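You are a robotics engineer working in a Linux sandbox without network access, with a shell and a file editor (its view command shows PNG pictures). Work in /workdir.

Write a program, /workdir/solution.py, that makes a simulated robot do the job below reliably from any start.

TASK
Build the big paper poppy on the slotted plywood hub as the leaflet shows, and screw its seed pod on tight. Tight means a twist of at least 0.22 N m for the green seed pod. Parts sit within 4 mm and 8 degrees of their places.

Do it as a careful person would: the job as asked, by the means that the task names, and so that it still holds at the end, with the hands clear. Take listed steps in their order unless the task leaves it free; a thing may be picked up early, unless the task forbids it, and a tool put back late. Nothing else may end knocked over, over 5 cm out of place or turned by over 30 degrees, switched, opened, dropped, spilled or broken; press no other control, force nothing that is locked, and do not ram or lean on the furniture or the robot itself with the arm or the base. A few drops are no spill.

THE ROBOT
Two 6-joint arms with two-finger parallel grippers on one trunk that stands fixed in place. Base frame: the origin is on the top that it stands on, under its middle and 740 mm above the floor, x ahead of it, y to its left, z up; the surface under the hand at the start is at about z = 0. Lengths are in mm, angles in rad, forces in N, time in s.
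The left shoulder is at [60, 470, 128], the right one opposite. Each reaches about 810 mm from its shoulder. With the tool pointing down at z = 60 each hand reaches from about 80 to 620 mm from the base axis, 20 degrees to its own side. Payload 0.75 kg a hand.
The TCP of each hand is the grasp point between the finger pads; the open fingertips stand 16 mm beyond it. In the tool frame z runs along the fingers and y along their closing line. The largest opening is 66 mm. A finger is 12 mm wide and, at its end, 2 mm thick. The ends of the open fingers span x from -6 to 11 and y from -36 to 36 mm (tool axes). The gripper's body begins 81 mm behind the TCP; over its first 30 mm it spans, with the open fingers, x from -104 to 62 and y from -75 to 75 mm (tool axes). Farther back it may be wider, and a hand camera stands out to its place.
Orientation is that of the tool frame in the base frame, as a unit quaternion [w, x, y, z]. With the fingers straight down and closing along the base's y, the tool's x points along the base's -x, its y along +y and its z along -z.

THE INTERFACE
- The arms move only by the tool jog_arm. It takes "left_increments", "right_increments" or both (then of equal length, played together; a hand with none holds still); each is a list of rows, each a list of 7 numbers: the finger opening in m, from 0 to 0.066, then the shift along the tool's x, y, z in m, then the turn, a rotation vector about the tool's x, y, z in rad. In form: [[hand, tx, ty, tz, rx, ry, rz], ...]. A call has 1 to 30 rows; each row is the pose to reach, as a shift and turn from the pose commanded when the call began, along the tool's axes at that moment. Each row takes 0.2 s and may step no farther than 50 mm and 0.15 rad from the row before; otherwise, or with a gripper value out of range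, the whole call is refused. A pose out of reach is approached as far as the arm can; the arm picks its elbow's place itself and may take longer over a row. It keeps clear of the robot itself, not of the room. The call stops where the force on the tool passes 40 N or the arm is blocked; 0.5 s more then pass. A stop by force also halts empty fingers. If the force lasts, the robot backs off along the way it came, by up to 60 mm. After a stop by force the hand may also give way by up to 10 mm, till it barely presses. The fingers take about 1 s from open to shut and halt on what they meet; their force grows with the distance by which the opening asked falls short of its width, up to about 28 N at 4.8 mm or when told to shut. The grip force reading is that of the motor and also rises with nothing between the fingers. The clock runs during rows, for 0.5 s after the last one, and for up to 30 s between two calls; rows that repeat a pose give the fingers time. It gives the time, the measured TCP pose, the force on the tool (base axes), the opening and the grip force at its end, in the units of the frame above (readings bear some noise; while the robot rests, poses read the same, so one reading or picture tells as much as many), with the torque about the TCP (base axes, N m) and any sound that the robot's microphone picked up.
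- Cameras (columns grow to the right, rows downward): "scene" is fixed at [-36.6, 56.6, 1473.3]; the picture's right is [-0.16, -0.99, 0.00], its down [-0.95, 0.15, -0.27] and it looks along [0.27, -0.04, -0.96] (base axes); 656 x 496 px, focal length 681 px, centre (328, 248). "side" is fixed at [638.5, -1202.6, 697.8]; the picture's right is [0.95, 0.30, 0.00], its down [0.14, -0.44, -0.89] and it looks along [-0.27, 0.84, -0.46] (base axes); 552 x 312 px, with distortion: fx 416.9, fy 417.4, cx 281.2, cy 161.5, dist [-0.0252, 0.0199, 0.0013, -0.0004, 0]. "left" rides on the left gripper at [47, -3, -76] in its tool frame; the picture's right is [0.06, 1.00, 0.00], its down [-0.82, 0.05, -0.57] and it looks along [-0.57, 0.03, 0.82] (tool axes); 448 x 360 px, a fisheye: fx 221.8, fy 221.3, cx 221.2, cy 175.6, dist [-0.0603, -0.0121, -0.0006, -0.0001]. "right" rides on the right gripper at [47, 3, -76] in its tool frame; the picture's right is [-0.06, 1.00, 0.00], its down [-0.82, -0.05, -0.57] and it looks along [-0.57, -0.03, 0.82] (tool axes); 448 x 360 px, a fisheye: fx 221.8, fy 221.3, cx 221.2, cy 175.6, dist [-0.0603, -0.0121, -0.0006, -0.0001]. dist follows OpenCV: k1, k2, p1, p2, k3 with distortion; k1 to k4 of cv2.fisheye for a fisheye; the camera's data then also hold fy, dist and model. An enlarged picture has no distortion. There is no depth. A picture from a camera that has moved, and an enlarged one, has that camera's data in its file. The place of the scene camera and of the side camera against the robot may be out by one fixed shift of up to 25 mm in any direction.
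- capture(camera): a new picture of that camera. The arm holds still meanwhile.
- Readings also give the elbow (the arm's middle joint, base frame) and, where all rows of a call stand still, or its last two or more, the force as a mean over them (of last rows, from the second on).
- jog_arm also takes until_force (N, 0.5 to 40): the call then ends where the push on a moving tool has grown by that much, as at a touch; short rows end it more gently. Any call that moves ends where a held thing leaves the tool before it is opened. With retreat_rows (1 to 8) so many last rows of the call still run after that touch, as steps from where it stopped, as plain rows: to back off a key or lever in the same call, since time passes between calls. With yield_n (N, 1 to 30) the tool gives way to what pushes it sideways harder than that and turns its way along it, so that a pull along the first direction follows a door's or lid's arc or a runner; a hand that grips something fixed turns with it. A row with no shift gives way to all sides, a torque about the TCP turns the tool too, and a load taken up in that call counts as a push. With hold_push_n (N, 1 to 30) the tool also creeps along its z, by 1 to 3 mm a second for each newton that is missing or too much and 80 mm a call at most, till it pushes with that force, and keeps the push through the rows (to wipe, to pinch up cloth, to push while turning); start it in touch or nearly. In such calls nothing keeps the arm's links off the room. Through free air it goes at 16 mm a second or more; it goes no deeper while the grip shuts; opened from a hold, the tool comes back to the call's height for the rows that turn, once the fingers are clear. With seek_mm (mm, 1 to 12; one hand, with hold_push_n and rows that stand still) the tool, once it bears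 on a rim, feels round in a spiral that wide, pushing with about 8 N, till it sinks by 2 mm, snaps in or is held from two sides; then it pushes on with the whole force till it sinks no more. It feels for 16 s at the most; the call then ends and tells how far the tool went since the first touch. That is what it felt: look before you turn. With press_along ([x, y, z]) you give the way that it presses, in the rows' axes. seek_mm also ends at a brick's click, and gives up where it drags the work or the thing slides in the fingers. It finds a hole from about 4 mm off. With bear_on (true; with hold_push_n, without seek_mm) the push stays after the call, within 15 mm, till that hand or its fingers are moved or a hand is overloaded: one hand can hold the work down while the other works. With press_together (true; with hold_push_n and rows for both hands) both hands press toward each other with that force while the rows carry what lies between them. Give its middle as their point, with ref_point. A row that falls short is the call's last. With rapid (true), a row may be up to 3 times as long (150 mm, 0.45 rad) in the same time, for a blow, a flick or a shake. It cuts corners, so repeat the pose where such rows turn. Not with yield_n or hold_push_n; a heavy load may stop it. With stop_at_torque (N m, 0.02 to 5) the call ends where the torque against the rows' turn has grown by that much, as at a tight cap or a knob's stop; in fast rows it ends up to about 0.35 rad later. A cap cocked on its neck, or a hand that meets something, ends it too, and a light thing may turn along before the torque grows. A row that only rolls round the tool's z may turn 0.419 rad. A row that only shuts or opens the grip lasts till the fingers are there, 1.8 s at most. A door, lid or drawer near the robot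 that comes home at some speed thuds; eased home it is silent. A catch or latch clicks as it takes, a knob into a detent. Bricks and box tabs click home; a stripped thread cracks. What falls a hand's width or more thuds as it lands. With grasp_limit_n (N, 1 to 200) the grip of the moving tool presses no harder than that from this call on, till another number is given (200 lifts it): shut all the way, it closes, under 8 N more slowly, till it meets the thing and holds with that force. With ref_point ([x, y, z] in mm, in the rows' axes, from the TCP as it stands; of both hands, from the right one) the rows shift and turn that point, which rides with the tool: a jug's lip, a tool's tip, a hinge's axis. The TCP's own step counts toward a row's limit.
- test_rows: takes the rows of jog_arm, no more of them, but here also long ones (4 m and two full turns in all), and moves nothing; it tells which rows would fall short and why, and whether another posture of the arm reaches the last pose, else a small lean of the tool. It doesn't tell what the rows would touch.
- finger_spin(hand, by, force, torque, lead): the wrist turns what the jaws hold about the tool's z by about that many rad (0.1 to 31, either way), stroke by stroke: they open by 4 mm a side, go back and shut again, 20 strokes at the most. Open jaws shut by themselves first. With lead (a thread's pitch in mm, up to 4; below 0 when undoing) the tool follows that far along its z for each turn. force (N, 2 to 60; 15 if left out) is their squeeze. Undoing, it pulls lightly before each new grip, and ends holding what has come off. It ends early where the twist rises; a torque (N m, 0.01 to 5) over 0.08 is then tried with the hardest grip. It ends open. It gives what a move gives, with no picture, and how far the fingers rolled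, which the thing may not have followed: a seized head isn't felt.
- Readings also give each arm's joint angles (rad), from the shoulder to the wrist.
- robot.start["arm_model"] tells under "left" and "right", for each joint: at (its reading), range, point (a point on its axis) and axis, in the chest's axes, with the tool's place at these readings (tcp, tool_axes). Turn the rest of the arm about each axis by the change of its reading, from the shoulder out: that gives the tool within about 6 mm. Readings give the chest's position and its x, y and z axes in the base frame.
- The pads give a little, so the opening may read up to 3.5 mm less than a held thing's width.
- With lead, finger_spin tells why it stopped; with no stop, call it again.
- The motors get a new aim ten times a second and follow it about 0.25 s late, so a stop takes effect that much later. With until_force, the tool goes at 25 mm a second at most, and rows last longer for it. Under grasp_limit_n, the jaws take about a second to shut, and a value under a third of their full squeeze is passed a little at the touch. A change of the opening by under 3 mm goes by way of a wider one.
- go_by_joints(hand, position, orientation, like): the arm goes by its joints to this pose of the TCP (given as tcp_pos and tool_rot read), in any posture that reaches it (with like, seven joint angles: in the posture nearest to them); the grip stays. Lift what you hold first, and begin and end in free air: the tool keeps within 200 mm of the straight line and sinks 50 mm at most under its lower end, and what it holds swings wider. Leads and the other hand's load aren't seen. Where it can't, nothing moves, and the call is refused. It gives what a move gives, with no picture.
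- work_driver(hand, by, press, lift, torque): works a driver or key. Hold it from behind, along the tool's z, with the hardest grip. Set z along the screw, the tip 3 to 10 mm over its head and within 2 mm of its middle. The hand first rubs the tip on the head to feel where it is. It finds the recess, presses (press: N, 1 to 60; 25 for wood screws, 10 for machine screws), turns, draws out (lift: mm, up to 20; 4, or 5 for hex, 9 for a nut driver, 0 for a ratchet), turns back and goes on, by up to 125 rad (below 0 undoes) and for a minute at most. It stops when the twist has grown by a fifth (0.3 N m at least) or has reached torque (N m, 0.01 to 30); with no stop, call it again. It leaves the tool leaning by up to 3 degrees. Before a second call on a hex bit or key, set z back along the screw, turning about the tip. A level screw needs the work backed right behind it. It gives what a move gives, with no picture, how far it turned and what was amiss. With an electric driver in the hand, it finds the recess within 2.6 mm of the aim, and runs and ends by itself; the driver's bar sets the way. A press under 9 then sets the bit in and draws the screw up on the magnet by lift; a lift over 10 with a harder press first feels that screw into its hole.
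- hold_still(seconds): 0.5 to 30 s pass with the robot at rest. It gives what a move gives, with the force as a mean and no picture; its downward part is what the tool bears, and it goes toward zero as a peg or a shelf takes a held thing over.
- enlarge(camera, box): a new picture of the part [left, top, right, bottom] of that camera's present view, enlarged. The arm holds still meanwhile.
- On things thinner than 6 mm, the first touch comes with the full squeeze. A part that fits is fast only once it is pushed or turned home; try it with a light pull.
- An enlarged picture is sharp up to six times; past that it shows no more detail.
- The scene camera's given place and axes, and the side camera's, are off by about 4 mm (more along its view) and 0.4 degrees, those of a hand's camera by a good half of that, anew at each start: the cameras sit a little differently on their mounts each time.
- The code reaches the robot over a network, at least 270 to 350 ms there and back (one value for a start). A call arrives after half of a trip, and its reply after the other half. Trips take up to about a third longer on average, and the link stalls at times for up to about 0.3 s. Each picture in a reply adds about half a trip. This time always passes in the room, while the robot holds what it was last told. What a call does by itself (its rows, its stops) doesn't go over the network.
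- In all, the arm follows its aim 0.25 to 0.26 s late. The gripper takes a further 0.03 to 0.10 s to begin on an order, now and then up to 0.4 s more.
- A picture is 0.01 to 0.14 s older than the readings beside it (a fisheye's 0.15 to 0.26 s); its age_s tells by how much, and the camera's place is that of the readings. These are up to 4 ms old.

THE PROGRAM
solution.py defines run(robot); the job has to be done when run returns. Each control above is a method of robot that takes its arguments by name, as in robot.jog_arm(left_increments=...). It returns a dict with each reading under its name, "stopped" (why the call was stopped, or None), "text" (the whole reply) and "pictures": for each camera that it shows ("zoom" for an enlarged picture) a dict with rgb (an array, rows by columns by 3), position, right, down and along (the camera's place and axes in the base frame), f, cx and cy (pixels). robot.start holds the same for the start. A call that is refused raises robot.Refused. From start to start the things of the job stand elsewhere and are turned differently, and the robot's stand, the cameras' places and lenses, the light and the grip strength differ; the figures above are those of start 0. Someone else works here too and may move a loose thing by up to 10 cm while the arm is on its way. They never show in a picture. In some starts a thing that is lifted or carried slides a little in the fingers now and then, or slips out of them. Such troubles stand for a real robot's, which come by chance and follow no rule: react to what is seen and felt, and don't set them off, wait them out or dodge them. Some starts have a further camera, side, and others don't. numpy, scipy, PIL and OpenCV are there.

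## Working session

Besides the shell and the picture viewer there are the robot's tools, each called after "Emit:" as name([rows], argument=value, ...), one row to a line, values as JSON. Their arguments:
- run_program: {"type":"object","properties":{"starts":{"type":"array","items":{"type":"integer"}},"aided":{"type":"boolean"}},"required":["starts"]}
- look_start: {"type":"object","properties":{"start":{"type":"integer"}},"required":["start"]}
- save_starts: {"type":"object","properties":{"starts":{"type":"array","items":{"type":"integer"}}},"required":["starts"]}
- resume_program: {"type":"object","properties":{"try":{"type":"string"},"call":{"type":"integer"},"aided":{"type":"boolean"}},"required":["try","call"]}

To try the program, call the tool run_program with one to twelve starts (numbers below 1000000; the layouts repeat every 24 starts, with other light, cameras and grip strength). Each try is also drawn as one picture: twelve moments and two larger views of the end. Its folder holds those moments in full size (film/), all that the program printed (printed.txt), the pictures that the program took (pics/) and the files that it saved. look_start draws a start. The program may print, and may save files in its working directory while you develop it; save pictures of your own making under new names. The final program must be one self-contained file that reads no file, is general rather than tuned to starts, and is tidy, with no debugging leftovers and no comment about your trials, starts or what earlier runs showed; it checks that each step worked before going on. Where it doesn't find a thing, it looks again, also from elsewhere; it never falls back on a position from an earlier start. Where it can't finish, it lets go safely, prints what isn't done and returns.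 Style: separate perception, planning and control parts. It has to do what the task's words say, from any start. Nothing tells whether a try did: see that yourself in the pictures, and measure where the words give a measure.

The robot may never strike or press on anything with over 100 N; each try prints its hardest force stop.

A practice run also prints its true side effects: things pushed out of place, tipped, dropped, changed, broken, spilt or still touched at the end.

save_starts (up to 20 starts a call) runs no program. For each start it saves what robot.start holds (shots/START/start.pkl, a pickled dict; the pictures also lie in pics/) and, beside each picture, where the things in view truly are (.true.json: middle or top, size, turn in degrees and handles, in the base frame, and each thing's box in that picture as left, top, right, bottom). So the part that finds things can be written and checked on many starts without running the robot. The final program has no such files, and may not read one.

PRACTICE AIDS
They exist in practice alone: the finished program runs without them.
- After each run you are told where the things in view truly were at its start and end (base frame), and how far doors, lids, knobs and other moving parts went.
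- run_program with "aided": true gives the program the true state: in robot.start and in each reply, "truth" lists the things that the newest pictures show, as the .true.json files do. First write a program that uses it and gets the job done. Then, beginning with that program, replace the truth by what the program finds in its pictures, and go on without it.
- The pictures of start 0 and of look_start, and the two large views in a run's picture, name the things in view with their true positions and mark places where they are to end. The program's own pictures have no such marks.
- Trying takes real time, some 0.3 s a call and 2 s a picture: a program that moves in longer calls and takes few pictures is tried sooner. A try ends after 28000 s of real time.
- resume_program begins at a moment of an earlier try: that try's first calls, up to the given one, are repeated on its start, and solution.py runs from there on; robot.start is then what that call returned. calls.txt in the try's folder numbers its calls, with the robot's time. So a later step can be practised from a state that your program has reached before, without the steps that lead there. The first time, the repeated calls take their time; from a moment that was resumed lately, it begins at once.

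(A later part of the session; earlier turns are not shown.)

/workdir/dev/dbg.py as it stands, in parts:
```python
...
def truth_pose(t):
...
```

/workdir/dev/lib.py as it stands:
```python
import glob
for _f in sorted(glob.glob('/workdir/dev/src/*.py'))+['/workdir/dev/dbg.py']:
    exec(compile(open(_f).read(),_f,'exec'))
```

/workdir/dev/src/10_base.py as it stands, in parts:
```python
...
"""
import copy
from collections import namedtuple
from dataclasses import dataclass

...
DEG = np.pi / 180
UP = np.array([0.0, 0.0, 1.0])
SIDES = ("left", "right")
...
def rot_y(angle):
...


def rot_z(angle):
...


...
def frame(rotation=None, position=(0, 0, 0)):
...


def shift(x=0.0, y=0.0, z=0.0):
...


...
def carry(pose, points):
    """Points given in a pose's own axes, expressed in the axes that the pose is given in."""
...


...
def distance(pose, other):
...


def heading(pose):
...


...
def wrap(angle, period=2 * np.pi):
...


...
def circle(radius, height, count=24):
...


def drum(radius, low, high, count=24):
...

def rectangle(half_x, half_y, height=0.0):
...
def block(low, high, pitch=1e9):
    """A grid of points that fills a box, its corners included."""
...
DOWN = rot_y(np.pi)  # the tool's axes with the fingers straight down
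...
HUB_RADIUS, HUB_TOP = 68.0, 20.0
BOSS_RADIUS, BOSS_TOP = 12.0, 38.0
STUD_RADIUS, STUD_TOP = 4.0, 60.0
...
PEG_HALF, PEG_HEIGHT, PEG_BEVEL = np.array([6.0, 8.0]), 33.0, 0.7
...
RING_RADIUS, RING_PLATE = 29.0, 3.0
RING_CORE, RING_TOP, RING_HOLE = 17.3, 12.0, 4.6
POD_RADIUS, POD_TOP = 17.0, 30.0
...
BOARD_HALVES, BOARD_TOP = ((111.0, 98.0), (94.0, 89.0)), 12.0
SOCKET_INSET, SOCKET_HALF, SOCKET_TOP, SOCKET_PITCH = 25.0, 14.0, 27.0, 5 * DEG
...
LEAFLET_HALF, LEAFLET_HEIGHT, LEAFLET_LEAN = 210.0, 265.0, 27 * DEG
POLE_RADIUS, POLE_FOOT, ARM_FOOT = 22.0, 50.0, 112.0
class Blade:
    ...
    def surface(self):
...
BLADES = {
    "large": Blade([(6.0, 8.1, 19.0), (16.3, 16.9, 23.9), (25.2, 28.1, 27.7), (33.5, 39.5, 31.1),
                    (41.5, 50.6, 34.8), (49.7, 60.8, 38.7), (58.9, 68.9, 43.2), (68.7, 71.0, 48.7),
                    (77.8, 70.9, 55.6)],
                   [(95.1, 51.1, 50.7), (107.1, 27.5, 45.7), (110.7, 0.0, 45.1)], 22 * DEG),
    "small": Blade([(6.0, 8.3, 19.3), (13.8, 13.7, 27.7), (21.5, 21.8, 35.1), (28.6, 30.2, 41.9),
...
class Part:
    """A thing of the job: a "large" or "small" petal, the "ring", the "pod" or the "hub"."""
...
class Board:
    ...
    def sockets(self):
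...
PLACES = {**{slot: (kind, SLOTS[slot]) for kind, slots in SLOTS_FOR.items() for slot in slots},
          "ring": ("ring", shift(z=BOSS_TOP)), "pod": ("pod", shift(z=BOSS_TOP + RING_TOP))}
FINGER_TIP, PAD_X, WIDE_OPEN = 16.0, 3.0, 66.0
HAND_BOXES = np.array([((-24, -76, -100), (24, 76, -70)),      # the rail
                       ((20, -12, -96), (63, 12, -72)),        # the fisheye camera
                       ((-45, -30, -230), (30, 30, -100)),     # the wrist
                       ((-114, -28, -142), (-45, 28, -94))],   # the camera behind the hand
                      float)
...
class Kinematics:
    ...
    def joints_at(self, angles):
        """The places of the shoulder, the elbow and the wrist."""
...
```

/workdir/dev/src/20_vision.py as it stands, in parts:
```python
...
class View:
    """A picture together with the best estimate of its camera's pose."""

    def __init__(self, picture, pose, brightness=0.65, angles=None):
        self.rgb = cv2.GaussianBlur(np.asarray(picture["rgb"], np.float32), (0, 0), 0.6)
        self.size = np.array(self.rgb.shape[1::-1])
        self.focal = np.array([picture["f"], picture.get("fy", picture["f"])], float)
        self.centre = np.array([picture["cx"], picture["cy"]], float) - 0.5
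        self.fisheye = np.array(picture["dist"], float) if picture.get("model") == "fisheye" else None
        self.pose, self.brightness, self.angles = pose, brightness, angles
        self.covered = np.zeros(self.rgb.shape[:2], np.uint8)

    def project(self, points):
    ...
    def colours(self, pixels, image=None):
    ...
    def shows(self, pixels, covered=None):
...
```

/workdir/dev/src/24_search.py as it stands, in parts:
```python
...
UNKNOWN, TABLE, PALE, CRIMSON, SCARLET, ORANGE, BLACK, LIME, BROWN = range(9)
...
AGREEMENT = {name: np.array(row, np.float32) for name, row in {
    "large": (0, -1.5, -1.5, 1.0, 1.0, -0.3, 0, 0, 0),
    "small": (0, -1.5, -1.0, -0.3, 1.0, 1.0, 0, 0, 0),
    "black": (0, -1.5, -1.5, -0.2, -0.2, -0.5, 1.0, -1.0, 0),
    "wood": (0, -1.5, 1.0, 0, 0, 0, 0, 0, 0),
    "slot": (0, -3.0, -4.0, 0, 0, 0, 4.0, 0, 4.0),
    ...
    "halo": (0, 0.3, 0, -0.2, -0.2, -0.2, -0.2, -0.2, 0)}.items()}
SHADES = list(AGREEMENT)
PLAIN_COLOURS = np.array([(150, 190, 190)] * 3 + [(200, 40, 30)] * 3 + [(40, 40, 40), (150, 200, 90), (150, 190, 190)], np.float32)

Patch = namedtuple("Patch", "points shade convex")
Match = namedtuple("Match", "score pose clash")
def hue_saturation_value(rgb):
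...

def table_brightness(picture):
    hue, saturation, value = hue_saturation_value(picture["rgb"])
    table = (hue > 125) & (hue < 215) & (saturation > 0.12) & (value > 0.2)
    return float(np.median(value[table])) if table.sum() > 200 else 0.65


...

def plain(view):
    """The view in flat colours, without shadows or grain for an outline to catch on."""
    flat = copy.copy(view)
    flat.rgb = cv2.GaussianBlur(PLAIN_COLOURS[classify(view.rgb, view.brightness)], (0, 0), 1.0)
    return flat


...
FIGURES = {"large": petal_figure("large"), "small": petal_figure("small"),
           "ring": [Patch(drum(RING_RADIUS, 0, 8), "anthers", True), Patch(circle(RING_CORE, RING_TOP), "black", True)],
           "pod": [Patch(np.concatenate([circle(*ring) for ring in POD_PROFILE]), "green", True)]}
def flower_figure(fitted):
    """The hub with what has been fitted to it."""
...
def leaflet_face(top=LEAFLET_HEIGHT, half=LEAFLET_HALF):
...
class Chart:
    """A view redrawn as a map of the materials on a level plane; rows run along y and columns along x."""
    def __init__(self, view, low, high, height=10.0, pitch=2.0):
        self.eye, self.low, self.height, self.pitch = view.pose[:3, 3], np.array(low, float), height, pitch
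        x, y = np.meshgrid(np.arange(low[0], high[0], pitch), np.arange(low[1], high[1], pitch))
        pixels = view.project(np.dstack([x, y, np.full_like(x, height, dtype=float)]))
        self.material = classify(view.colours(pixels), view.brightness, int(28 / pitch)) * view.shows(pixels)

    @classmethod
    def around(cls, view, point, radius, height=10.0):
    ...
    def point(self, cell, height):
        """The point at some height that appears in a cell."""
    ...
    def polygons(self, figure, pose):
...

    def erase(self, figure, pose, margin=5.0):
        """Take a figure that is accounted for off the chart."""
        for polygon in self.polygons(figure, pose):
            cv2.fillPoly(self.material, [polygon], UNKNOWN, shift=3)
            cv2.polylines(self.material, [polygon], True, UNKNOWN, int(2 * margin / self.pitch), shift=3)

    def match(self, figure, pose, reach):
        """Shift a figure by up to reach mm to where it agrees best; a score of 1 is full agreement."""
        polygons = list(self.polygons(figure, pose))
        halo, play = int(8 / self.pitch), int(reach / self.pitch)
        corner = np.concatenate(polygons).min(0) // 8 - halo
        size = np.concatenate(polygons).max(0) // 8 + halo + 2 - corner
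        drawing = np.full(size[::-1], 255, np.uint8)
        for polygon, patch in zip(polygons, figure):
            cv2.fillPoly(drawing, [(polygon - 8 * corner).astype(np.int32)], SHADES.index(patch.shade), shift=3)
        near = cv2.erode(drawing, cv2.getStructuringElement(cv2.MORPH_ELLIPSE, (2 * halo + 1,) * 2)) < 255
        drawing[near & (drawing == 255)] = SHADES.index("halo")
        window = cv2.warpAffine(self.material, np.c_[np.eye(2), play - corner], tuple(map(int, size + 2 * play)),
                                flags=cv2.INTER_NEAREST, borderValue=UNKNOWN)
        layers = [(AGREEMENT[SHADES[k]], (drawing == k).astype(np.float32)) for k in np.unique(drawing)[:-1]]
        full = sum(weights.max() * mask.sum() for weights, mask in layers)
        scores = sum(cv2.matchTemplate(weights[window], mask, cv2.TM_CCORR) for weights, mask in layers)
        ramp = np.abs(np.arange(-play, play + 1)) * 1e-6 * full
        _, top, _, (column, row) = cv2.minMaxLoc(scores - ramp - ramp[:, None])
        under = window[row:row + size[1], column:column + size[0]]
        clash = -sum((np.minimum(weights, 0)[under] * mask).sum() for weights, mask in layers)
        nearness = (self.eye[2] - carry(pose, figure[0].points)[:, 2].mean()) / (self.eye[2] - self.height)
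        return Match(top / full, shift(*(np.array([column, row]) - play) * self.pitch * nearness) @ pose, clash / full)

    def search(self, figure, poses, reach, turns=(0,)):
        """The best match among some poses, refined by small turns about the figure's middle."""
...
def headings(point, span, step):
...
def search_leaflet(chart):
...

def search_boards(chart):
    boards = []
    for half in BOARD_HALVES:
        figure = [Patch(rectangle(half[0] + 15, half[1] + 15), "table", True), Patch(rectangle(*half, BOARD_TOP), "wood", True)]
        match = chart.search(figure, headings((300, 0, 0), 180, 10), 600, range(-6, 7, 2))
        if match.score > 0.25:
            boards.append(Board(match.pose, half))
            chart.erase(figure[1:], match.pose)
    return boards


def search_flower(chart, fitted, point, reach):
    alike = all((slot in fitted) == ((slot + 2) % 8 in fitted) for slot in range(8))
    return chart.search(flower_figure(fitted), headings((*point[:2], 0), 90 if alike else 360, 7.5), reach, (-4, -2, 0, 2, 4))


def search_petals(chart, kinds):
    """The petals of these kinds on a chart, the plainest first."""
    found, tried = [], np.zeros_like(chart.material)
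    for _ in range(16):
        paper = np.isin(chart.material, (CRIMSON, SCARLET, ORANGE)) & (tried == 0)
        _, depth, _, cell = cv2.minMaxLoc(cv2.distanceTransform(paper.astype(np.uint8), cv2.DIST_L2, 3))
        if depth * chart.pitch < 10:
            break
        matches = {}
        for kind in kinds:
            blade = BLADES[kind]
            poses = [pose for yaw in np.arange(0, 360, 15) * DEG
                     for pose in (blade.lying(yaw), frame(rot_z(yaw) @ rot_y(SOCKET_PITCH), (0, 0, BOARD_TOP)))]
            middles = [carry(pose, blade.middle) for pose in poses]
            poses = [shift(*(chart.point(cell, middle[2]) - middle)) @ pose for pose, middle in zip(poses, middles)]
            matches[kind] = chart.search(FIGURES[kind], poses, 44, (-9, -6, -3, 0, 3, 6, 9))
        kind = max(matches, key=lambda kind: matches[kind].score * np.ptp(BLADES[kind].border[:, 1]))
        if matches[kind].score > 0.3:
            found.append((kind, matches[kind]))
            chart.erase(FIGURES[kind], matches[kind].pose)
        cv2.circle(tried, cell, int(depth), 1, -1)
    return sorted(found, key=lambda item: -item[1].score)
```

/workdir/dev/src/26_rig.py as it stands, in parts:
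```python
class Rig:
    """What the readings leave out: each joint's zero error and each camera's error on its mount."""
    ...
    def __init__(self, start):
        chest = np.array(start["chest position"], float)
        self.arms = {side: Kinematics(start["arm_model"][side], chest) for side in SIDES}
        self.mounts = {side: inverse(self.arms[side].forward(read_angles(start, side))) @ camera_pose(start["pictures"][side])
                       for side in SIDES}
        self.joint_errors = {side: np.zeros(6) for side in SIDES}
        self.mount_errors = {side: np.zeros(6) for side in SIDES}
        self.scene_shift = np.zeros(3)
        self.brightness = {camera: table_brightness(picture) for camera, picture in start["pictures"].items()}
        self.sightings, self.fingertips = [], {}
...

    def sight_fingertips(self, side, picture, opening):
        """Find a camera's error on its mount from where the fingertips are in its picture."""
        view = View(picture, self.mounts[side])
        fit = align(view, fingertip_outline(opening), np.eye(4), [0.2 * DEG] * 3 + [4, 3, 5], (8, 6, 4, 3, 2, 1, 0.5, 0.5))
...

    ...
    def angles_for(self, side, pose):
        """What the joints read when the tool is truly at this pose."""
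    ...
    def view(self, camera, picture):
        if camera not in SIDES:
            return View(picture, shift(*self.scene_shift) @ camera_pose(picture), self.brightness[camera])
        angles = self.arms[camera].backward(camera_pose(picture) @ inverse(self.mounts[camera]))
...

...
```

View /workdir/v/a.png

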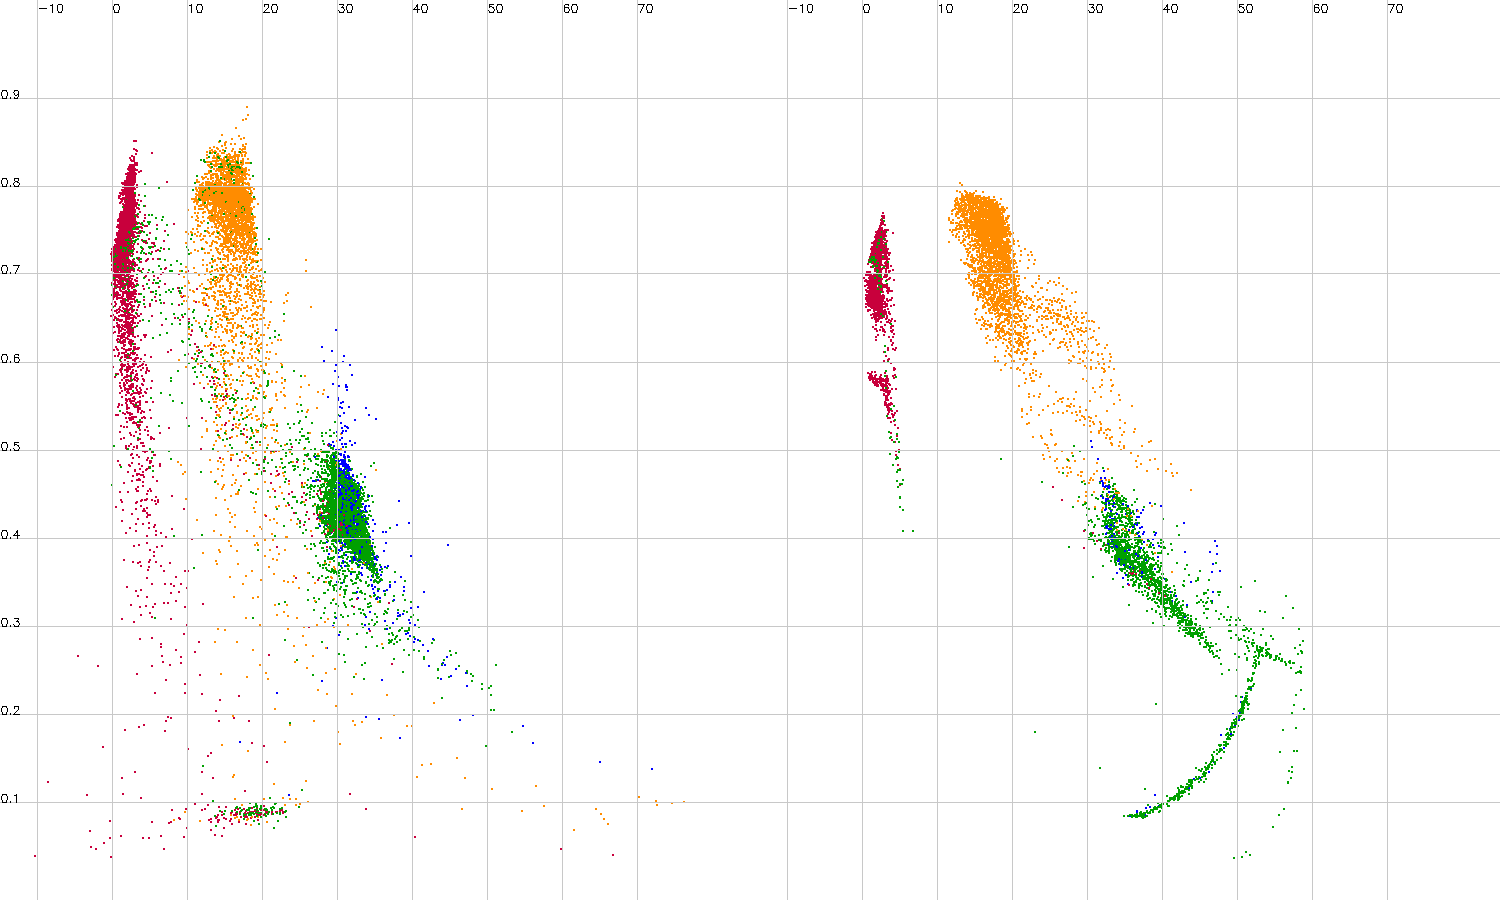

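```bash
cd /workdir/dev; python3 - <<'EOF'
s=open('src/20_vision.py').read()
s=s.replace('''    def __init__(self, picture, pose, brightness=0.65, angles=None):
        self.rgb = cv2.GaussianBlur(np.asarray(picture["rgb"], np.float32), (0, 0), 0.6)
''','''    def __init__(self, picture, pose, gains, angles=None):
        self.rgb = cv2.GaussianBlur(np.asarray(picture["rgb"], np.float32), (0, 0), 0.6) * gains
''').replace("self.pose, self.brightness, self.angles = pose, brightness, angles","self.pose, self.angles, self.glare = pose, angles, 248 * gains[0]")
open('src/20_vision.py','w').write(s)
s=open('src/26_rig.py').read()
s=s.replace("self.brightness = {camera: table_brightness(picture)","self.gains = {camera: white_balance(picture)").replace("self.brightness[camera]","self.gains[camera]").replace("View(picture, self.mounts[side])","View(picture, self.mounts[side], self.gains[side])")
open('src/26_rig.py','w').write(s)
s=open('src/24_search.py').read()
a=s.index('def table_brightness');b=s.index('def plain(')
s=s[:a]+'''def white_balance(picture):
    """The gains that give the table top its usual colour in a camera's pictures."""
    hue, saturation, value = hue_saturation_value(picture["rgb"])
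    table = (hue > 125) & (hue < 215) & (saturation > 0.12) & (value > 0.2)
    return (TABLE_COLOUR / np.median(picture["rgb"][table], 0) if table.sum() > 200 else np.ones(3)).astype(np.float32)


def classify(rgb, glare, spot=0):
    """The material at each pixel; warm patches up to spot pixels wide that are darker than all round are brown."""
    hue, saturation, value = hue_saturation_value(rgb)
    paper = (hue > -25) & (value > 0.3) & (((hue < 24) & (saturation > 0.45))
                                           | ((hue < 45) & (saturation > 0.5) & (rgb[..., 0] > glare)))
    warm = (hue > 20) & (hue < 66) & (saturation > 0.27)
    sunken = value < 0.8 * cv2.morphologyEx(value, cv2.MORPH_CLOSE, np.ones((spot, spot), np.uint8)) if spot else False
    rules = ((TABLE, (hue > 125) & (hue < 215) & (saturation > 0.11) & (value > 0.23)),
             (BROWN, warm & sunken & (value > 0.2)),
             (CRIMSON, paper & (hue < 5.5)), (SCARLET, paper & (hue < 9)), (ORANGE, paper),
             (LIME, (hue >= 66) & (hue <= 125) & (saturation > 0.15) & (value > 0.3)),
             (BROWN, warm & (value > 0.26) & (value < 0.5)),
             (BLACK, value < 0.41))
    return np.select([mask for _, mask in rules], [material for material, _ in rules], PALE).astype(np.uint8)


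'''+s[b:]
s=s.replace("view.brightness","view.glare")
s=s.replace('''SHADES = list(AGREEMENT)
PLAIN_COLOURS = np.array([(150, 190, 190)] * 3 + [(200, 40, 30)] * 3 + [(40, 40, 40), (150, 200, 90), (150, 190, 190)], np.float32)
''','''SHADES = list(AGREEMENT)
TABLE_COLOUR = np.array([130.0, 168.0, 160.0])
PLAIN_COLOURS = np.float32([TABLE_COLOUR] * 3 + [(200, 40, 30)] * 3 + [(40, 40, 40), (150, 200, 90), TABLE_COLOUR])
''')
s=s.replace('''    "halo":''','''    "clear": (0, 1.0, 0.6, 0, 0, 0, -0.7, 0, 0),
    "halo":''')
s=s.replace('''        pixels = view.project(np.dstack([x, y, np.full_like(x, height, dtype=float)]))
        self.material = classify(view.colours(pixels), view.glare, int(28 / pitch)) * view.shows(pixels)
''','''        pixels = view.project(np.dstack([x, y, np.full_like(x, height, dtype=float)]))
        steep = np.hypot(x - self.eye[0], y - self.eye[1]) < 2 * (self.eye[2] - height)
        self.material = classify(view.colours(pixels), view.glare, int(28 / pitch)) * (view.shows(pixels) & steep)
''')
a=s.index('    def erase(');b=s.index('    def match(')
s=s[:a]+'''    def region(self, figure, pose, margin):
        mask = np.zeros_like(self.material)
        for polygon in self.polygons(figure, pose):
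            cv2.fillPoly(mask, [polygon], 1, shift=3)
            cv2.polylines(mask, [polygon], True, 1, int(2 * margin / self.pitch), shift=3)
        return mask > 0

    def without(self, mask):
        """The chart with a region that is accounted for taken off."""
        rest = copy.copy(self)
        rest.material = self.material * ~mask
        return rest

    def less(self, figure, pose, margin=5.0):
        return self.without(self.region(figure, pose, margin))

'''+s[b:]
a=s.index('def search_boards(');b=s.index('def search_flower(')
s=s[:a]+'''def board_figure(half):
    return [Patch(rectangle(*half, BOARD_TOP), "wood", True)]


def search_boards(chart):
    """Both boards; either size is tried first, since petals may hide which is which."""
    tries = []
    for halves in (BOARD_HALVES, BOARD_HALVES[::-1]):
        rest, matches = chart, {}
        for half in halves:
            figure = [Patch(rectangle(half[0] + 15, half[1] + 15), "table", True)] + board_figure(half)
            matches[half] = rest.search(figure, headings((300, 0, 0), 180, 10), 600, range(-6, 7, 2))
            rest = rest.less(board_figure(half), matches[half].pose)
        tries.append(matches)
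    best = max(tries, key=lambda matches: sum(match.score for match in matches.values()))
    return [Board(match.pose, half) for half, match in best.items() if match.score > 0.25]


def search_round(chart, kind, point, reach):
    """The ring or the pod."""
    surround = Patch(circle((RING_RADIUS if kind == "ring" else POD_RADIUS) + 10, 8), "clear", True)
    return chart.search([surround] + FIGURES[kind], [shift(*point[:2])], reach)


'''+s[b:]
s=s.replace('''            chart.erase(FIGURES[kind], matches[kind].pose)''','''            chart = chart.less(FIGURES[kind], matches[kind].pose)''')
s=s.replace('''def search_petals(chart, kinds):
    """The petals of these kinds on a chart, the plainest first."""''','''def search_petals(chart):
    """The kinds and matches of all petals on a chart, the plainest first."""''').replace('''        for kind in kinds:
            blade = BLADES[kind]
''','''        for kind, blade in BLADES.items():
''')
open('src/24_search.py','w').write(s)
EOF
cat > src/28_world.py <<'EOF'


class World:
    """What is known of the table: where things are and how far the flower has got."""

    LOW, HIGH, PITCH = np.array([-120.0, -800.0]), np.array([780.0, 800.0]), 2.0

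    def __init__(self):
        self.hub, self.fitted, self.loose = None, set(), []
        self.leaflet, self.boards, self.ground = None, [], None

    def open_places(self, kind=None):
        return [place for place, (belongs, _) in PLACES.items() if place not in self.fitted and kind in (None, belongs)]

    def missing(self):
        """The kinds of the things that are still to be found."""
        wanted = Counter(PLACES[place][0] for place in self.open_places()) - Counter(part.kind for part in self.loose)
        return ["hub"] * (self.hub is None) + list(wanted.elements())

    def map_fixtures(self, view):
        """Find the table top, the leaflet and the boards in a view of the whole table."""
        chart = Chart(view, self.LOW, self.HIGH, 0.0, self.PITCH)
        self.ground = cv2.morphologyEx((chart.material == TABLE).astype(np.uint8), cv2.MORPH_OPEN, np.ones((3, 3))) > 0
        coarse = Chart(view, self.LOW, self.HIGH, 0.0, 2 * self.PITCH)
        leaflet = search_leaflet(coarse)
        self.leaflet = leaflet.pose if leaflet.score > 0.3 else None
        self.boards = search_boards(self.table_only(coarse))

    def table_only(self, chart):
        """The chart without the leaflet's drawings and without what lies beyond the table's edges."""
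        corners = self.LOW + self.PITCH * cv2.convexHull(cv2.findNonZero(self.ground.astype(np.uint8)))[:, 0]
        table = [Patch(np.c_[corners, np.zeros(len(corners))], "table", True)]
        chart = chart.without(~chart.region(table, np.eye(4), 5))
        return chart if self.leaflet is None else chart.less([Patch(leaflet_face(), "card", True)], self.leaflet, 8)

    def unexplained(self, chart, save=None):
        """The chart without the leaflet and without all known parts save one."""
        chart = self.table_only(chart)
        for part in [self.hub] * (self.hub is not None) + self.loose:
            if part is not save:
                chart = chart.less(self.figure(part), part.pose)
        return chart

    def figure(self, part):
        return flower_figure(self.fitted) if part.kind == "hub" else FIGURES[part.kind]

    def off_boards(self, chart):
        """The chart without the boards' wood, which looks like the hub's."""
        for board in self.boards:
            chart = chart.without(chart.region(board_figure(board.half), board.pose, 5) & np.isin(chart.material, (PALE, BROWN)))
        return chart

    def review(self, view):
        """Forget what a view belies, and look in it for what is missing."""
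        chart = self.table_only(Chart(view, self.LOW, self.HIGH, 10.0, self.PITCH))
        for part in [self.hub] * (self.hub is not None) + self.loose:
            match = chart.match(self.figure(part), part.pose, 16)
            if match.clash > 0.22:
                self.forget(part)
            elif match.score > 0.5 and distance(match.pose, part.pose) > 12:
                part.pose = match.pose
        if self.hub is None:
            match = search_flower(self.off_boards(self.unexplained(chart)), self.fitted, (330, 0), 420)
            self.hub = Part("hub", match.pose) if match.score > 0.35 else None
        if set(BLADES) & set(self.missing()):
            for kind, match in search_petals(self.unexplained(chart)):
                if kind in self.missing():
                    self.loose.append(Part(kind, self.supported(kind, match.pose)))
        for kind in {"ring", "pod"} & set(self.missing()):
            match = search_round(self.unexplained(chart), kind, (330, 0), 700)
            if match.score > 0.5:
                self.loose.append(Part(kind, match.pose))
        for part in [self.hub] * (self.hub is not None) + self.loose:
            self.ground |= chart.region(self.figure(part), part.pose, 12)
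        self.ground |= chart.material == TABLE

    def forget(self, part):
        if part is self.hub:
            self.hub = None
        elif part in self.loose:
            self.loose.remove(part)

    def supported(self, kind, pose):
        """A petal's pose as seen from afar, made upright in a socket and lying anywhere else."""
        for board in self.boards:
            for socket in board.sockets():
                if np.linalg.norm((socket - pose[:3, 3])[:2]) < 22 and abs(wrap(heading(pose) - heading(board.pose), np.pi / 2)) < 0.15:
                    return frame(rot_z(heading(pose)) @ rot_y(SOCKET_PITCH), socket)
        lying = BLADES[kind].lying(heading(pose))
        return shift(*(carry(pose, BLADES[kind].middle) - carry(lying, BLADES[kind].middle))[:2]) @ lying
EOF
sed -i 's/from collections import namedtuple/from collections import Counter, namedtuple/' src/10_base.py
cat > src/30_planning.py <<'EOF'


# ======================================================================================
# Planning: grasps, free room, routes, the site of the flower and the next move
# ======================================================================================

# A grasp is the tool's pose in a part's frame, with the fingers' opening before and on the part.
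Grasp = namedtuple("Grasp", "cost tool opening width fits")
# A move takes a part to a goal pose: a place on the hub or, with place None, a spot on the table.
Move = namedtuple("Move", "cost side part grasp goal place")

HOVER = 40.0
PARKED = {"left": np.array([1.85, -0.55, 1.95, 0, 1.74, 0]), "right": np.array([-1.85, -0.55, 1.95, 0, 1.74, 0])}


def pinch(height, lean, yaw=0.0):
    """The tool's pose with the pads centred at some height on a part's axis."""
    return frame(rot_z(yaw) @ rot_y(-lean) @ DOWN, (0, 0, height)) @ shift(-PAD_X, 0, -12)


def petal_grasps():
    """By the peg's head. With the blade away from the camera the peg's foot is in view, as fitting needs."""
    return ([Grasp(((lean - 12) / 25) ** 2, pinch(26, lean * DEG), 30, 15, True) for lean in range(-12, 61, 8)]
            + [Grasp(0.5 + ((lean - 20) / 30) ** 2, pinch(26, -lean * DEG, np.pi), 30, 15, False) for lean in range(-4, 61, 16)])


def round_grasps(height, opening, width, cost=0.0):
    return [Grasp(cost + (lean / 22) ** 2, pinch(height + abs(lean) / 12, lean * DEG, yaw * DEG), opening, width, True)
            for lean in (0, -10, 10, -20, 20, -30) for yaw in range(0, 360, 20)]


GRASPS = {kind: sorted(grasps, key=lambda grasp: grasp.cost) for kind, grasps in {
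    "large": petal_grasps(), "small": petal_grasps(), "ring": round_grasps(7.5, WIDE_OPEN, 54),
    "pod": round_grasps(13, 50, 32), "hub": round_grasps(30, 40, 23) + round_grasps(48, 24, 7, 1.0)}.items()}

CLOUDS = {**{kind: np.r_[blade.surface(), block((*-PEG_HALF, 0), (*PEG_HALF, PEG_HEIGHT), 7)] for kind, blade in BLADES.items()},
          "ring": np.r_[drum(RING_RADIUS + 1, 0, RING_TOP, 36), circle(15, RING_TOP, 12)],
          "pod": np.r_[drum(POD_RADIUS, 0, POD_TOP), circle(POD_RADIUS, 15)]}
DISC_CLOUD = np.concatenate([circle(HUB_RADIUS, 0, 60)] + [circle(r, HUB_TOP, int(r)) for r in (68, 58, 48, 38, 28, 18)])
POST_CLOUD = np.concatenate([circle(BOSS_RADIUS, z) for z in (26, 32, BOSS_TOP)] + [circle(STUD_RADIUS, z, 8) for z in (46, 53, STUD_TOP)])
ROBOT_CLOUD = np.concatenate(
    [circle(POLE_RADIUS, z, 12) for z in range(20, 560, 15)] + [drum(POLE_FOOT, 0, 20, 30)]
    + [circle(radius, z, int(radius / 2)) + (60, y, 0) for y in (470, -470)
       for radius, z in [(ARM_FOOT, 0), (ARM_FOOT, 15), (90, 15)] + [(62, z) for z in range(30, 180, 15)]])


def flower_cloud(fitted, post=True):
    return np.concatenate([DISC_CLOUD] + [POST_CLOUD] * post + [carry(PLACES[place][1], CLOUDS[PLACES[place][0]]) for place in fitted])


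def fixture_cloud(world):
    clouds = [ROBOT_CLOUD]
    for board in world.boards:
        clouds.append(carry(board.pose, block((*np.negative(board.half), BOARD_TOP), (*board.half, BOARD_TOP), 9)))
        clouds += [socket + block((-SOCKET_HALF, -SOCKET_HALF, 7), (SOCKET_HALF, SOCKET_HALF, SOCKET_TOP - BOARD_TOP), 9) @ board.pose[:3, :3].T
                   for socket in board.sockets()]
    if world.leaflet is not None:
        face = block((0, -LEAFLET_HALF, 0), (0, LEAFLET_HALF, LEAFLET_HEIGHT), 12)
        clouds.append(carry(world.leaflet, face + np.outer(face[:, 2] * np.tan(LEAFLET_LEAN) - 5, (1, 0, 0))))
    return np.concatenate(clouds)


@lru_cache(maxsize=None)
def hand_shape(width, opening):
    """The centres and half sizes of boxes round one side of the hand, and the margin that each needs."""
    levels = np.array([FINGER_TIP, 12, 8, 3, -3, -11, -20, -30, -42, -72])
    shares = np.minimum((FINGER_TIP - levels) / 58, 1)
    fingers = [((-2 - 22 * upper, width / 2 + 5 * lower, top), (8.4 + 15.6 * upper, opening / 2 + 2 + 27 * upper, bottom))
               for bottom, top, lower, upper in zip(levels, levels[1:], shares, shares[1:])]
    boxes = np.r_[fingers, HAND_BOXES]
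    return boxes.mean(1), (boxes[:, 1] - boxes[:, 0]) / 2, np.r_[1 + 3 * shares[1:], np.full(len(HAND_BOXES), 10.0)]


class Space:
    """Obstacles as points."""

    def __init__(self, *clouds):
        self.points = np.concatenate(clouds)
        self.tree = cKDTree(self.points)

    def room_for(self, points, most=40.0):
        return min(self.tree.query(points, distance_upper_bound=most)[0].min(), most)

    def room(self, kinematics, angles, tool, width, opening, most=40.0):
        """How many mm the hand and the forearm have to spare."""
        _, elbow, wrist = kinematics.joints_at(angles)
        room = self.room_for(np.linspace(elbow, wrist, 8), most + 45) - 45
        local = (self.points - tool[:3, 3]) @ tool[:3, :3]
        local[:, 1] = np.abs(local[:, 1])
        local = local[(local < np.add((63, 76, FINGER_TIP), most)).all(1) & (local[:, 0] > -124 - most)]
        if len(local):
            centres, halves, margins = hand_shape(round(width), round(opening))
            outside = np.maximum(np.abs(local[:, None] - centres) - halves, 0)
            room = min(room, (np.sqrt(np.square(outside).sum(-1).min(0)) - margins).min())
        return room


class Planner:
    """Decides what to do next and how to get there, from what is known of the world."""

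    def __init__(self, rig, world):
        self.rig, self.world = rig, world
        self.site = None
        self.failures = Counter()

    # ---- room and reach

    def cloud(self, part):
        return flower_cloud(self.world.fitted) if part.kind == "hub" else CLOUDS[part.kind]

    def space(self, *absent, extra=()):
        parts = [part for part in [self.world.hub] + self.world.loose if part is not None and part not in absent]
        return Space(fixture_cloud(self.world), *(carry(part.pose, self.cloud(part)) for part in parts), *extra)

    def strain(self, side, space, tools, width=WIDE_OPEN, opening=WIDE_OPEN):
        """A cost for how hard pressed an arm is at some poses; infinite where it can't take them."""
        kinematics = self.rig.arms[side]
        postures = [self.rig.angles_for(side, tool) for tool in tools]
        slack = min(map(kinematics.slack, postures))
        if slack < 0.04:
            return np.inf
        room = min(space.room(kinematics, angles, tool, width, opening, 8.0) for angles, tool in zip(postures, tools))
        return np.inf if room < 0 else max(0.35 - slack, 0) * 2 + max(6 - room, 0) / 10

    def strain_at(self, side, space, tool, grasp):
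        return self.strain(side, space, (tool, shift(z=HOVER) @ tool, tool @ shift(z=-HOVER)), grasp.width, grasp.opening)

    def viewpoint(self, side, point, reach, roll=0.0, lean=0.0):
        """Joint readings for a clear look at a point, as near as may be to a roll and an outward lean."""
        space, outward = self.space(), point - self.rig.arms[side].shoulder
        bearing = rot_z(np.arctan2(outward[1], outward[0]))
        choices = itertools.product(np.arange(-0.3, 1.2, 0.1), np.arange(-2.8, 2.9, 0.4), (0, 40, 100, 200))
        for leaning, rolled, farther in sorted(choices, key=lambda c: abs(c[0] - lean) + 0.3 * abs(c[1] - roll) + c[2] / 200):
            tool = frame(bearing @ rot_y(-leaning) @ rot_z(-rolled) @ DOWN, point) @ shift(-10, 0, -reach - farther)
            angles = self.rig.angles_for(side, tool)
            if self.rig.arms[side].slack(angles) > 0.08 and space.room(self.rig.arms[side], angles, tool, WIDE_OPEN, WIDE_OPEN) > 25:
                return angles
        return None

    # ---- routes

    def raised(self, side, angles, height, farthest):
        """The posture with the tool lifted to some height and drawn in toward the shoulder."""
        kinematics, tool = self.rig.arms[side], self.rig.tool(side, angles)
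        tool[2, 3] = max(tool[2, 3], height)
        outward = np.array([np.cos(angles[0]), np.sin(angles[0]), 0])
        tool[:3, 3] -= outward * max((tool[:3, 3] - kinematics.shoulder) @ outward - farthest, 0)
        for _ in range(20):
            lifted = self.rig.angles_for(side, tool)
            if lifted[2] - kinematics.crank > 0.2:
                break
            tool[:3, 3] -= 8 * outward
        lifted[5] = angles[5] + wrap(lifted[5] - angles[5])
        return np.clip(lifted, kinematics.low + 0.03, kinematics.high - 0.03)

    def route(self, side, start, goal, width, opening, load=None, grip=None):
        """Joint readings to pass through; load is the part in the hand and grip its pose in the tool's axes."""
        space, kinematics = self.space(load), self.rig.arms[side]
        carried = None if load is None else carry(grip, self.cloud(load)[::3])

        def room(angles):
            tool = self.rig.tool(side, angles)
            spare = min(space.room(kinematics, angles, tool, width, opening, 25.0), tool[2, 3] - 30)
            if carried is None:
                return spare
            points = carry(tool, carried)
            return min(spare, space.room_for(points, 25.0), points[:, 2].min())

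        def tightest(points, enough):
            least = np.inf
            for first, second in zip(points, points[1:]):
                for angles in np.linspace(first, second, int((np.abs(second - first) * (30, 30, 25, 12, 12, 8)).max()) + 2):
                    least = min(least, room(angles))
                    if least < enough:
                        return least
            return least

        wanted, best = min(22, room(start) - 1.5, room(goal) - 1.5), (-np.inf, None)
        for farthest, height in itertools.product((900, 380), (0, 100, 130, 170, 220, 280)):
            points = [start, self.raised(side, start, height, 900), self.raised(side, start, height, farthest),
                      self.raised(side, goal, height, farthest), self.raised(side, goal, height, 900), goal]
            least = tightest(points, best[0])
            if least > best[0]:
                best = (least, points)
            if least >= wanted:
                break
        return [second for first, second in zip(best[1], best[1][1:]) if np.abs(second - first).max() > 1e-3] or [goal]

    # ---- moves

    def picks(self, part, pose, space):
        """The (cost, side, grasp) triples by which a part can be taken from a pose, the cheapest first."""
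        costs = [(grasp.cost + self.failures[side, part, number] + self.strain_at(side, space, pose @ grasp.tool, grasp), side, grasp)
                 for side in SIDES if np.linalg.norm(pose[:3, 3] - self.rig.arms[side].shoulder) < 790
                 for number, grasp in enumerate(GRASPS[part.kind])]
        return sorted((entry for entry in costs if np.isfinite(entry[0])), key=lambda entry: entry[0])

    def picks_now(self, part):
        own = flower_cloud(self.world.fitted, post=False) if part.kind == "hub" else CLOUDS[part.kind]
        beyond_grip = own[np.hypot(own[:, 0], own[:, 1]) > {"ring": 40, "pod": 40}.get(part.kind, 16)]
        return self.picks(part, part.pose, self.space(part, extra=[carry(part.pose, beyond_grip)]))

    def cheapest(self, part, picks, goals, space, limit=np.inf):
        """The best move out of some picks and some (cost, pose, place) goals, if one costs less than limit."""
        best = None
        for pick_cost, side, grasp in picks:
            for goal_cost, goal, place in goals:
                cost = pick_cost + goal_cost
                if cost < limit - 0.05 and (grasp.fits or place is None):
                    cost += self.strain_at(side, space, goal @ grasp.tool, grasp)
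                    if cost < limit:
                        best, limit = Move(cost, side, part, grasp, goal, place), cost
        return best

    def fitting_goals(self, kind, hub):
        turns = [np.eye(4)] if kind in BLADES else headings((0, 0, 0), 360, 30)
        return [(0.3 * self.failures[place], hub @ PLACES[place][1] @ turn, place)
                for place in self.world.open_places(kind) for turn in turns]

    def plan_gap(self, points, others, most=60.0):
        """The gap between two clouds as seen from above."""
        return min(cKDTree(others[:, :2]).query(points[:, :2], distance_upper_bound=most)[0].min(), most)

    def fitting(self, part):
        """The best move that takes a part straight to a place where it covers no other."""
        others = [carry(other.pose, CLOUDS[other.kind]) for other in self.world.loose if other is not part]
        goals = [goal for goal in self.fitting_goals(part.kind, self.world.hub.pose)
                 if part.kind not in BLADES or self.plan_gap(carry(goal[1], CLOUDS[part.kind]), np.concatenate(others)) > 8]
        return self.cheapest(part, self.picks_now(part), goals, self.space(part))

    def free_ground(self, points):
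        """How far points are from anything that isn't bare table or a loose part."""
        depth = cv2.distanceTransform(self.world.ground.astype(np.uint8), cv2.DIST_L2, 3) * World.PITCH
        cells = np.rint((points[..., :2] - World.LOW) / World.PITCH).astype(int)
        inside = ((cells >= 0) & (cells < depth.shape[::-1])).all(-1)
        return np.where(inside, depth[cells[..., 1] * inside, cells[..., 0] * inside], 0)

    def spots(self, part, flower):
        """(cost, pose) pairs at which a part can lie clear of everything and of the flower to be, the best first."""
        if part.kind in BLADES:
            turns = [BLADES[part.kind].lying(yaw) for yaw in np.arange(0, 360, 20) * DEG]
            turns = [shift(*-carry(turn, BLADES[part.kind].middle / 2)[:2]) @ turn for turn in turns]
        else:
            turns = [np.eye(4)]
        grid = block((0, -640, 0), (560, 640, 0), 20)
        taken = cKDTree(self.space(part, extra=[flower]).points[:, :2])
        grid = grid[(self.free_ground(grid) > 30) & (taken.query(grid[:, :2])[0] > 40)]
        found = []
        for turn in turns:
            points = grid[:, None] + carry(turn, CLOUDS[part.kind][::5])
            gaps = np.minimum(taken.query(points[..., :2], distance_upper_bound=45)[0], self.free_ground(points) + 5).min(1)
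            found += [((45 - min(gap, 45)) / 30 + np.linalg.norm(spot - self.site[:3, 3]) / 1500, shift(*spot) @ turn)
                      for gap, spot in zip(gaps, grid) if gap > 15]
        return sorted(found, key=lambda entry: entry[0])

    def setting_aside(self, part, must_help):
        """A move to a spot on the table; if may be, to one from which the part can be fitted straight away."""
        picks = self.picks_now(part)
        if not picks:
            return None
        earlier = list(itertools.takewhile(lambda place: PLACES[place][0] != part.kind, PLACES))
        flower = carry(self.site, flower_cloud(self.world.fitted | set(earlier)))
        now, then = self.space(part), self.space(part, self.world.hub, extra=[flower])
        fitters = [(cost, side, grasp) for side in SIDES for grasp in GRASPS[part.kind][:24] if grasp.fits
                   for cost in [min(self.strain_at(side, then, goal @ grasp.tool, grasp) + grasp.cost
                                    for _, goal, _ in self.fitting_goals(part.kind, self.site)[::1 if part.kind in BLADES else 3])]
                   if np.isfinite(cost)]
        fitters.sort(key=lambda entry: entry[0])
        best, limit = None, np.inf
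        for cost, spot in self.spots(part, carry(self.site, flower_cloud(PLACES))):
            if cost + picks[0][0] > limit - 0.3:
                break
            near = [side for side in SIDES if np.linalg.norm(spot[:3, 3] - self.rig.arms[side].shoulder) < 720]
            onward = self.cheapest(part, [entry for entry in fitters if entry[1] in near], [(0, spot, None)], then, limit - cost)
            if onward or not must_help:
                goals = [(cost + (onward.cost if onward else 4), spot, None)]
                move = self.cheapest(part, [entry for entry in picks[:30] if entry[1] in near], goals, now, limit)
                best, limit = (move, move.cost) if move else (best, limit)
        return best

    # ---- the flower's site

    def in_the_way(self, site):
        """The loose parts that the hub, or a petal fitted before their turn, would cover at a site."""
        covers = {"large": flower_cloud(self.world.fitted), "small": flower_cloud(range(8)), "ring": flower_cloud(range(8))}
        return [part for part in self.world.loose
                if self.plan_gap(carry(part.pose, CLOUDS[part.kind]), carry(site, covers.get(part.kind, covers["ring"]))) < 9]

    def builders(self, site):
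        """For each kind still to be fitted, the arms that could fit it anywhere on a hub at this site."""
        space = Space(fixture_cloud(self.world))
        able = {}
        for kind in {PLACES[place][0] for place in self.world.open_places()}:
            goals = self.fitting_goals(kind, site)
            grasp = GRASPS[kind][0]
            able[kind] = [side for side in SIDES
                          if (all if kind in BLADES else any)(np.isfinite(self.strain_at(side, space, goal @ grasp.tool, grasp))
                                                              for _, goal, _ in goals)]
        return able

    def choose_site(self):
        """Where to build: the fewest extra moves, with room and reach to spare. Gives the hub's move too."""
        world, hub = self.world, self.world.hub
        pickers = {part: {side for _, side, grasp in self.picks_now(part) if grasp.fits and grasp.cost < 1} for part in world.loose}
        fixtures = Space(fixture_cloud(world))
        whole, picks = flower_cloud(range(8))[::3], None

        def relays(able):
            return sum(1.2 for part in world.loose if not pickers[part] & set(able(part.kind)))

        candidates = [(-1.2, hub.pose)] + [(-0.3, self.site)] * (self.site is not None)
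        grid = block((140, -330, 0), (500, 330, 0), 19)
        grid = grid[(self.free_ground(grid) > HUB_RADIUS + 10) & (fixtures.tree.query(grid + 10 * UP)[0] > HUB_RADIUS + 15)]
        candidates += [(0.0, frame(rot_z(heading(hub.pose)), spot)) for spot in grid]
        estimates = []
        for cost, pose in candidates:
            spans = {side: np.linalg.norm((pose[:3, 3] - self.rig.arms[side].shoulder)[:2]) for side in SIDES}
            within = [side for side in SIDES if 280 < spans[side] < 590]
            if within:
                cost += max(0, max(spans[side] for side in within) - 545) / 80
                near = sum(np.linalg.norm(carry(part.pose, CLOUDS[part.kind].mean(0))[:2] - pose[:2, 3]) < 165
                           for part in world.loose if part.kind != "large")
                estimates.append((cost + relays(lambda kind: within) + near, cost, pose))
        best = (np.inf, None, None)
        for estimate, base, pose in sorted(estimates, key=lambda entry: entry[0]):
            if estimate > best[0] - 0.1:
                break
            for turn in (0,) if base < -0.2 and (pose is hub.pose or pose is self.site) else (0, 15, -15, 30, -30, 45):
                site = pose @ frame(rot_z(turn * DEG))
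                room = fixtures.room_for(carry(site, whole), 20.0)
                cost = base + abs(turn) / 300 + (20 - room) / 20 + len(self.in_the_way(site))
                if room < (3 if pose is hub.pose else 10) or cost + estimate - base - 2.5 > best[0] or cost > best[0]:
                    continue
                able = self.builders(site)
                cost += relays(able.get) if all(able.values()) else np.inf
                if cost < best[0]:
                    picks = self.picks_now(hub) if picks is None and pose is not hub.pose else picks
                    move = None if pose is hub.pose else self.cheapest(hub, picks, [(0, site, None)], fixtures)
                    if move or pose is hub.pose:
                        best = (cost, site, move)
        return best[1:]

    def next_move(self):
        """The next thing to do, or None if there is no way on."""
        world = self.world
        self.site, hub_move = self.choose_site()
        if self.site is None:
            return None
        kind = PLACES[world.open_places()[0]][0]
        by_nearness = sorted(world.loose, key=lambda part: distance(part.pose, self.site))
        due = [part for part in by_nearness if part.kind == kind]
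        blockers = self.in_the_way(self.site)
        attempts = itertools.chain(
            (self.setting_aside(part, False) for part in by_nearness if part in blockers and (hub_move or part not in due)),
            [hub_move] if hub_move else (self.fitting(part) for part in sorted(due, key=lambda part: self.failures[part])),
            (self.setting_aside(part, True) for part in due))
        return next(filter(None, attempts), None)
EOF
sed -i 's/^import copy$/import copy\nimport itertools/; s/^from dataclasses import dataclass$/from dataclasses import dataclass\nfrom functools import lru_cache/' src/10_base.py
cat > study.py <<'EOF'
exec(open('/workdir/dev/lib.py').read())
import sys
T=pickle.load(open('truth.pkl','rb'))
st=pickle.load(open('/workdir/shots/0/start.pkl','rb'));rig=Rig(st)
def world_of(n):
    w=World()
    for t in T[n]:
        nm=t['name'];p=truth_pose(t)
        if 'hub' in nm: w.hub=Part('hub',p)
        elif 'board' in nm: w.boards.append(Board(p,(t['size'][0]/2,t['size'][1]/2)))
        elif 'petal' in nm: w.loose.append(Part(nm.split()[0],p))
        elif nm=='leaflet': w.leaflet=p@frame(rot_z(np.pi/2))@shift(-82,0,0)
        elif 'ring' in nm or 'pod' in nm: w.loose.append(Part(nm.split()[-1],shift(*p[:3,3])))
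    g=np.zeros((800,450),bool);g[60:740,30:420]=True;g[:160,300:]=False;w.ground=g
    if w.leaflet is None: w.leaflet=shift(530,0,0)
    return w
def picture(w,pl):
    im=np.full((330,560,3),255,'u1')
    def dots(pts,col):
        for x,y,z in pts:
            u,v=int(280-y/2.5),int(290-x/2.5)
            if 0<=u<559 and 0<=v<329: im[v:v+2,u:u+2]=col
    dots(fixture_cloud(w),(190,190,190))
    for p in w.loose+[w.hub]: dots(carry(p.pose,pl.cloud(p)),dict(large=(200,0,0),small=(255,150,0),ring=(0,0,0),pod=(0,180,0),hub=(120,80,0))[p.kind])
    if pl.site is not None: dots(carry(pl.site,flower_cloud(range(8))[::3]),(0,100,255))
    return im
if __name__=='__main__':
  for n in map(int,sys.argv[1:]):
    w=world_of(n);pl=Planner(rig,w);log=[];tm=[];h0=w.hub.pose[:2,3].copy()
    for k in range(30):
        if not w.open_places(): break
        t0=time.time();m=pl.next_move();tm.append(time.time()-t0)
        if k==0: Image.fromarray(picture(w,pl)).save(f'/tmp/pl{n}.png')
        if m is None: log.append('STUCK');Image.fromarray(picture(w,pl)).save(f'/tmp/stuck{n}.png');break
        if m.place is None: m.part.pose=m.goal;log.append('%s:%s>(%d,%d)%.1f'%(m.side[0],m.part.kind[0],*m.goal[:2,3],m.cost))
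        else: w.fitted.add(m.place);w.loose.remove(m.part);log.append(m.side[0].upper()+str(m.place)[0]+('(%.1f)'%m.cost if m.cost>1 else ''))
    print(n,len(log),'t%.0f/%.0f'%(max(tm),sum(tm)),' '.join(log),flush=True)
EOF
timeout 550 python3 study.py 0 1 2 3 4 5 6 7 8 9 10 11 > /tmp/s1.txt 2>&1 & timeout 550 python3 study.py 12 13 14 15 16 17 18 19 20 21 22 23 > /tmp/s2.txt 2>&1; wait; cat /tmp/s1.txt /tmp/s2.txt
```

```text
0 12 t1/5 l:s>(99,265)0.8 r:h>(140,84)0.1 L0 L2 L4 L6 L5 R1(1.3) R7 R3 Lr Rp
1 11 t1/6 r:h>(272,-9)0.1 L4 L0 L2 L6 R7 R3 R5 l:s>(196,187)2.4 L1 STUCK
2 13 t2/6 l:h>(310,9)0.1 L6 L0 L2 L4 R5 R1 l:s>(177,128)1.3 L7 r:s>(196,-128)1.5 R3 Lr STUCK
3 12 t2/5 l:r>(57,128)0.1 r:h>(196,-47)0.2 L2 L6(1.1) L0 L4 R1 R3 R5 R7 Lr Rp
4 12 t3/6 r:l>(113,-134)0.4 l:h>(196,47)0.1 R2 L6 L0 L4 R3 R1 R5 R7 Lr Rp
5 13 t4/10 r:p>(212,-167)0.1 r:h>(367,-9)0.4 L4 L0 L6 L2 R1(1.1) R7 R3 r:s>(-12,194)2.5 L5 Rr Rp
6 13 t1/6 l:r>(57,246)0.1 r:h>(158,66)0.1 L0 L2 L4 L6 R7 R1 R5(1.4) r:s>(378,51)1.4 R3 Lr Rp
7 12 t2/4 l:r>(193,285)0.2 l:h>(234,28)0.1 L4 L0 L2 L6(1.1) R3(1.3) R5 R7 R1 Lr Rp
8 14 t3/8 l:p>(115,246)0.1 l:r>(405,502)0.3 l:h>(215,47)0.1 L0 L6 L2 L4 R5 R1 R3 r:s>(354,-61)1.3 R7 Lr Lp
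9 13 t1/6 l:p>(0,226)0.2 l:l>(221,260)0.4 r:h>(140,66)0.1 L0 L4 L2 L6(1.1) R1 R5 R7 R3 Rr Lp
10 12 t2/5 r:s>(116,-162)0.7 l:h>(196,47)0.1 L2 L4 L6 L0 R5 R1 R3 R7 Lr Lp
11 14 t2/12 l:h>(443,122)0.1 L0 L2 L6 L4 r:s>(209,-403)1.1 r:s>(230,-485)1.2 l:h>(140,-198)3.0 R1 R5 R3 R7(1.3) Rr Rp
12 13 t1/6 l:s>(97,192)1.2 r:s>(116,-162)0.8 l:h>(196,47)0.1 L2 L4 L0 L6 L7 R3 R5 R1(1.3) Lr Rp
13 10 t1/4 l:r>(115,147)0.2 l:h>(310,9)0.3 L2 L4 L6 L0 R3 R5 R1 STUCK
14 13 t2/6 l:r>(77,128)0.1 r:h>(215,-47)0.1 L2 L0 L6 L4 R3 R1 R5 r:s>(136,-240)1.7 R7 Lr Lp
15 14 t2/7 r:r>(38,-128)0.1 l:h>(196,28)0.1 L0 L4 L2 l:l>(106,181)1.0 L6 R1 R3 R7 l:s>(119,206)3.2 L5 Rr Rp(2.3)
16 14 t2/7 r:r>(482,-88)0.3 l:p>(347,147)0.1 l:h>(177,47)0.1 L2 L4 L6 l:l>(113,279)1.0 L0 R1(1.1) L5 R3 R7 Rr Lp
17 12 t1/5 l:p>(212,128)0.8 l:s>(155,93)0.8 L6 L0 L4 L2 R3 L1 R7 R5 Lr Lp
18 13 t4/9 r:s>(153,-330)0.8 r:h>(158,28)0.1 L0 L2 L4 L6 R1 R3 R5 r:s>(136,-172)1.7 R7 Rr Rp
19 12 t4/10 L0 L4 L6 L2 L5 r:s>(193,74)1.3 l:h>(386,-9)0.3 L7 R1 R3 Lr Rp
20 15 t2/9 r:r>(19,-128)0.2 r:s>(156,-262)1.3 l:h>(140,84)0.1 L0(1.0) L2 L4 l:l>(360,89)1.0 L6 R5 R7 R1 r:s>(354,61)2.9 L3 Rr Rp
21 12 t1/6 l:r>(154,88)0.2 l:h>(367,-9)0.3 L6 L2 L4 L0 R5(1.4) R1 R7 R3 Rr Rp
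22 12 t2/5 l:r>(135,187)0.1 l:h>(291,28)0.1 L4 L0 L2 L6 R1 R3 R7 R5(1.1) Lr Rp
23 12 t1/5 l:s>(155,153)0.7 l:h>(140,-66)0.1 L2 L6 L0 L4 R1 L3 R7(1.2) R5 Lr Lp
```

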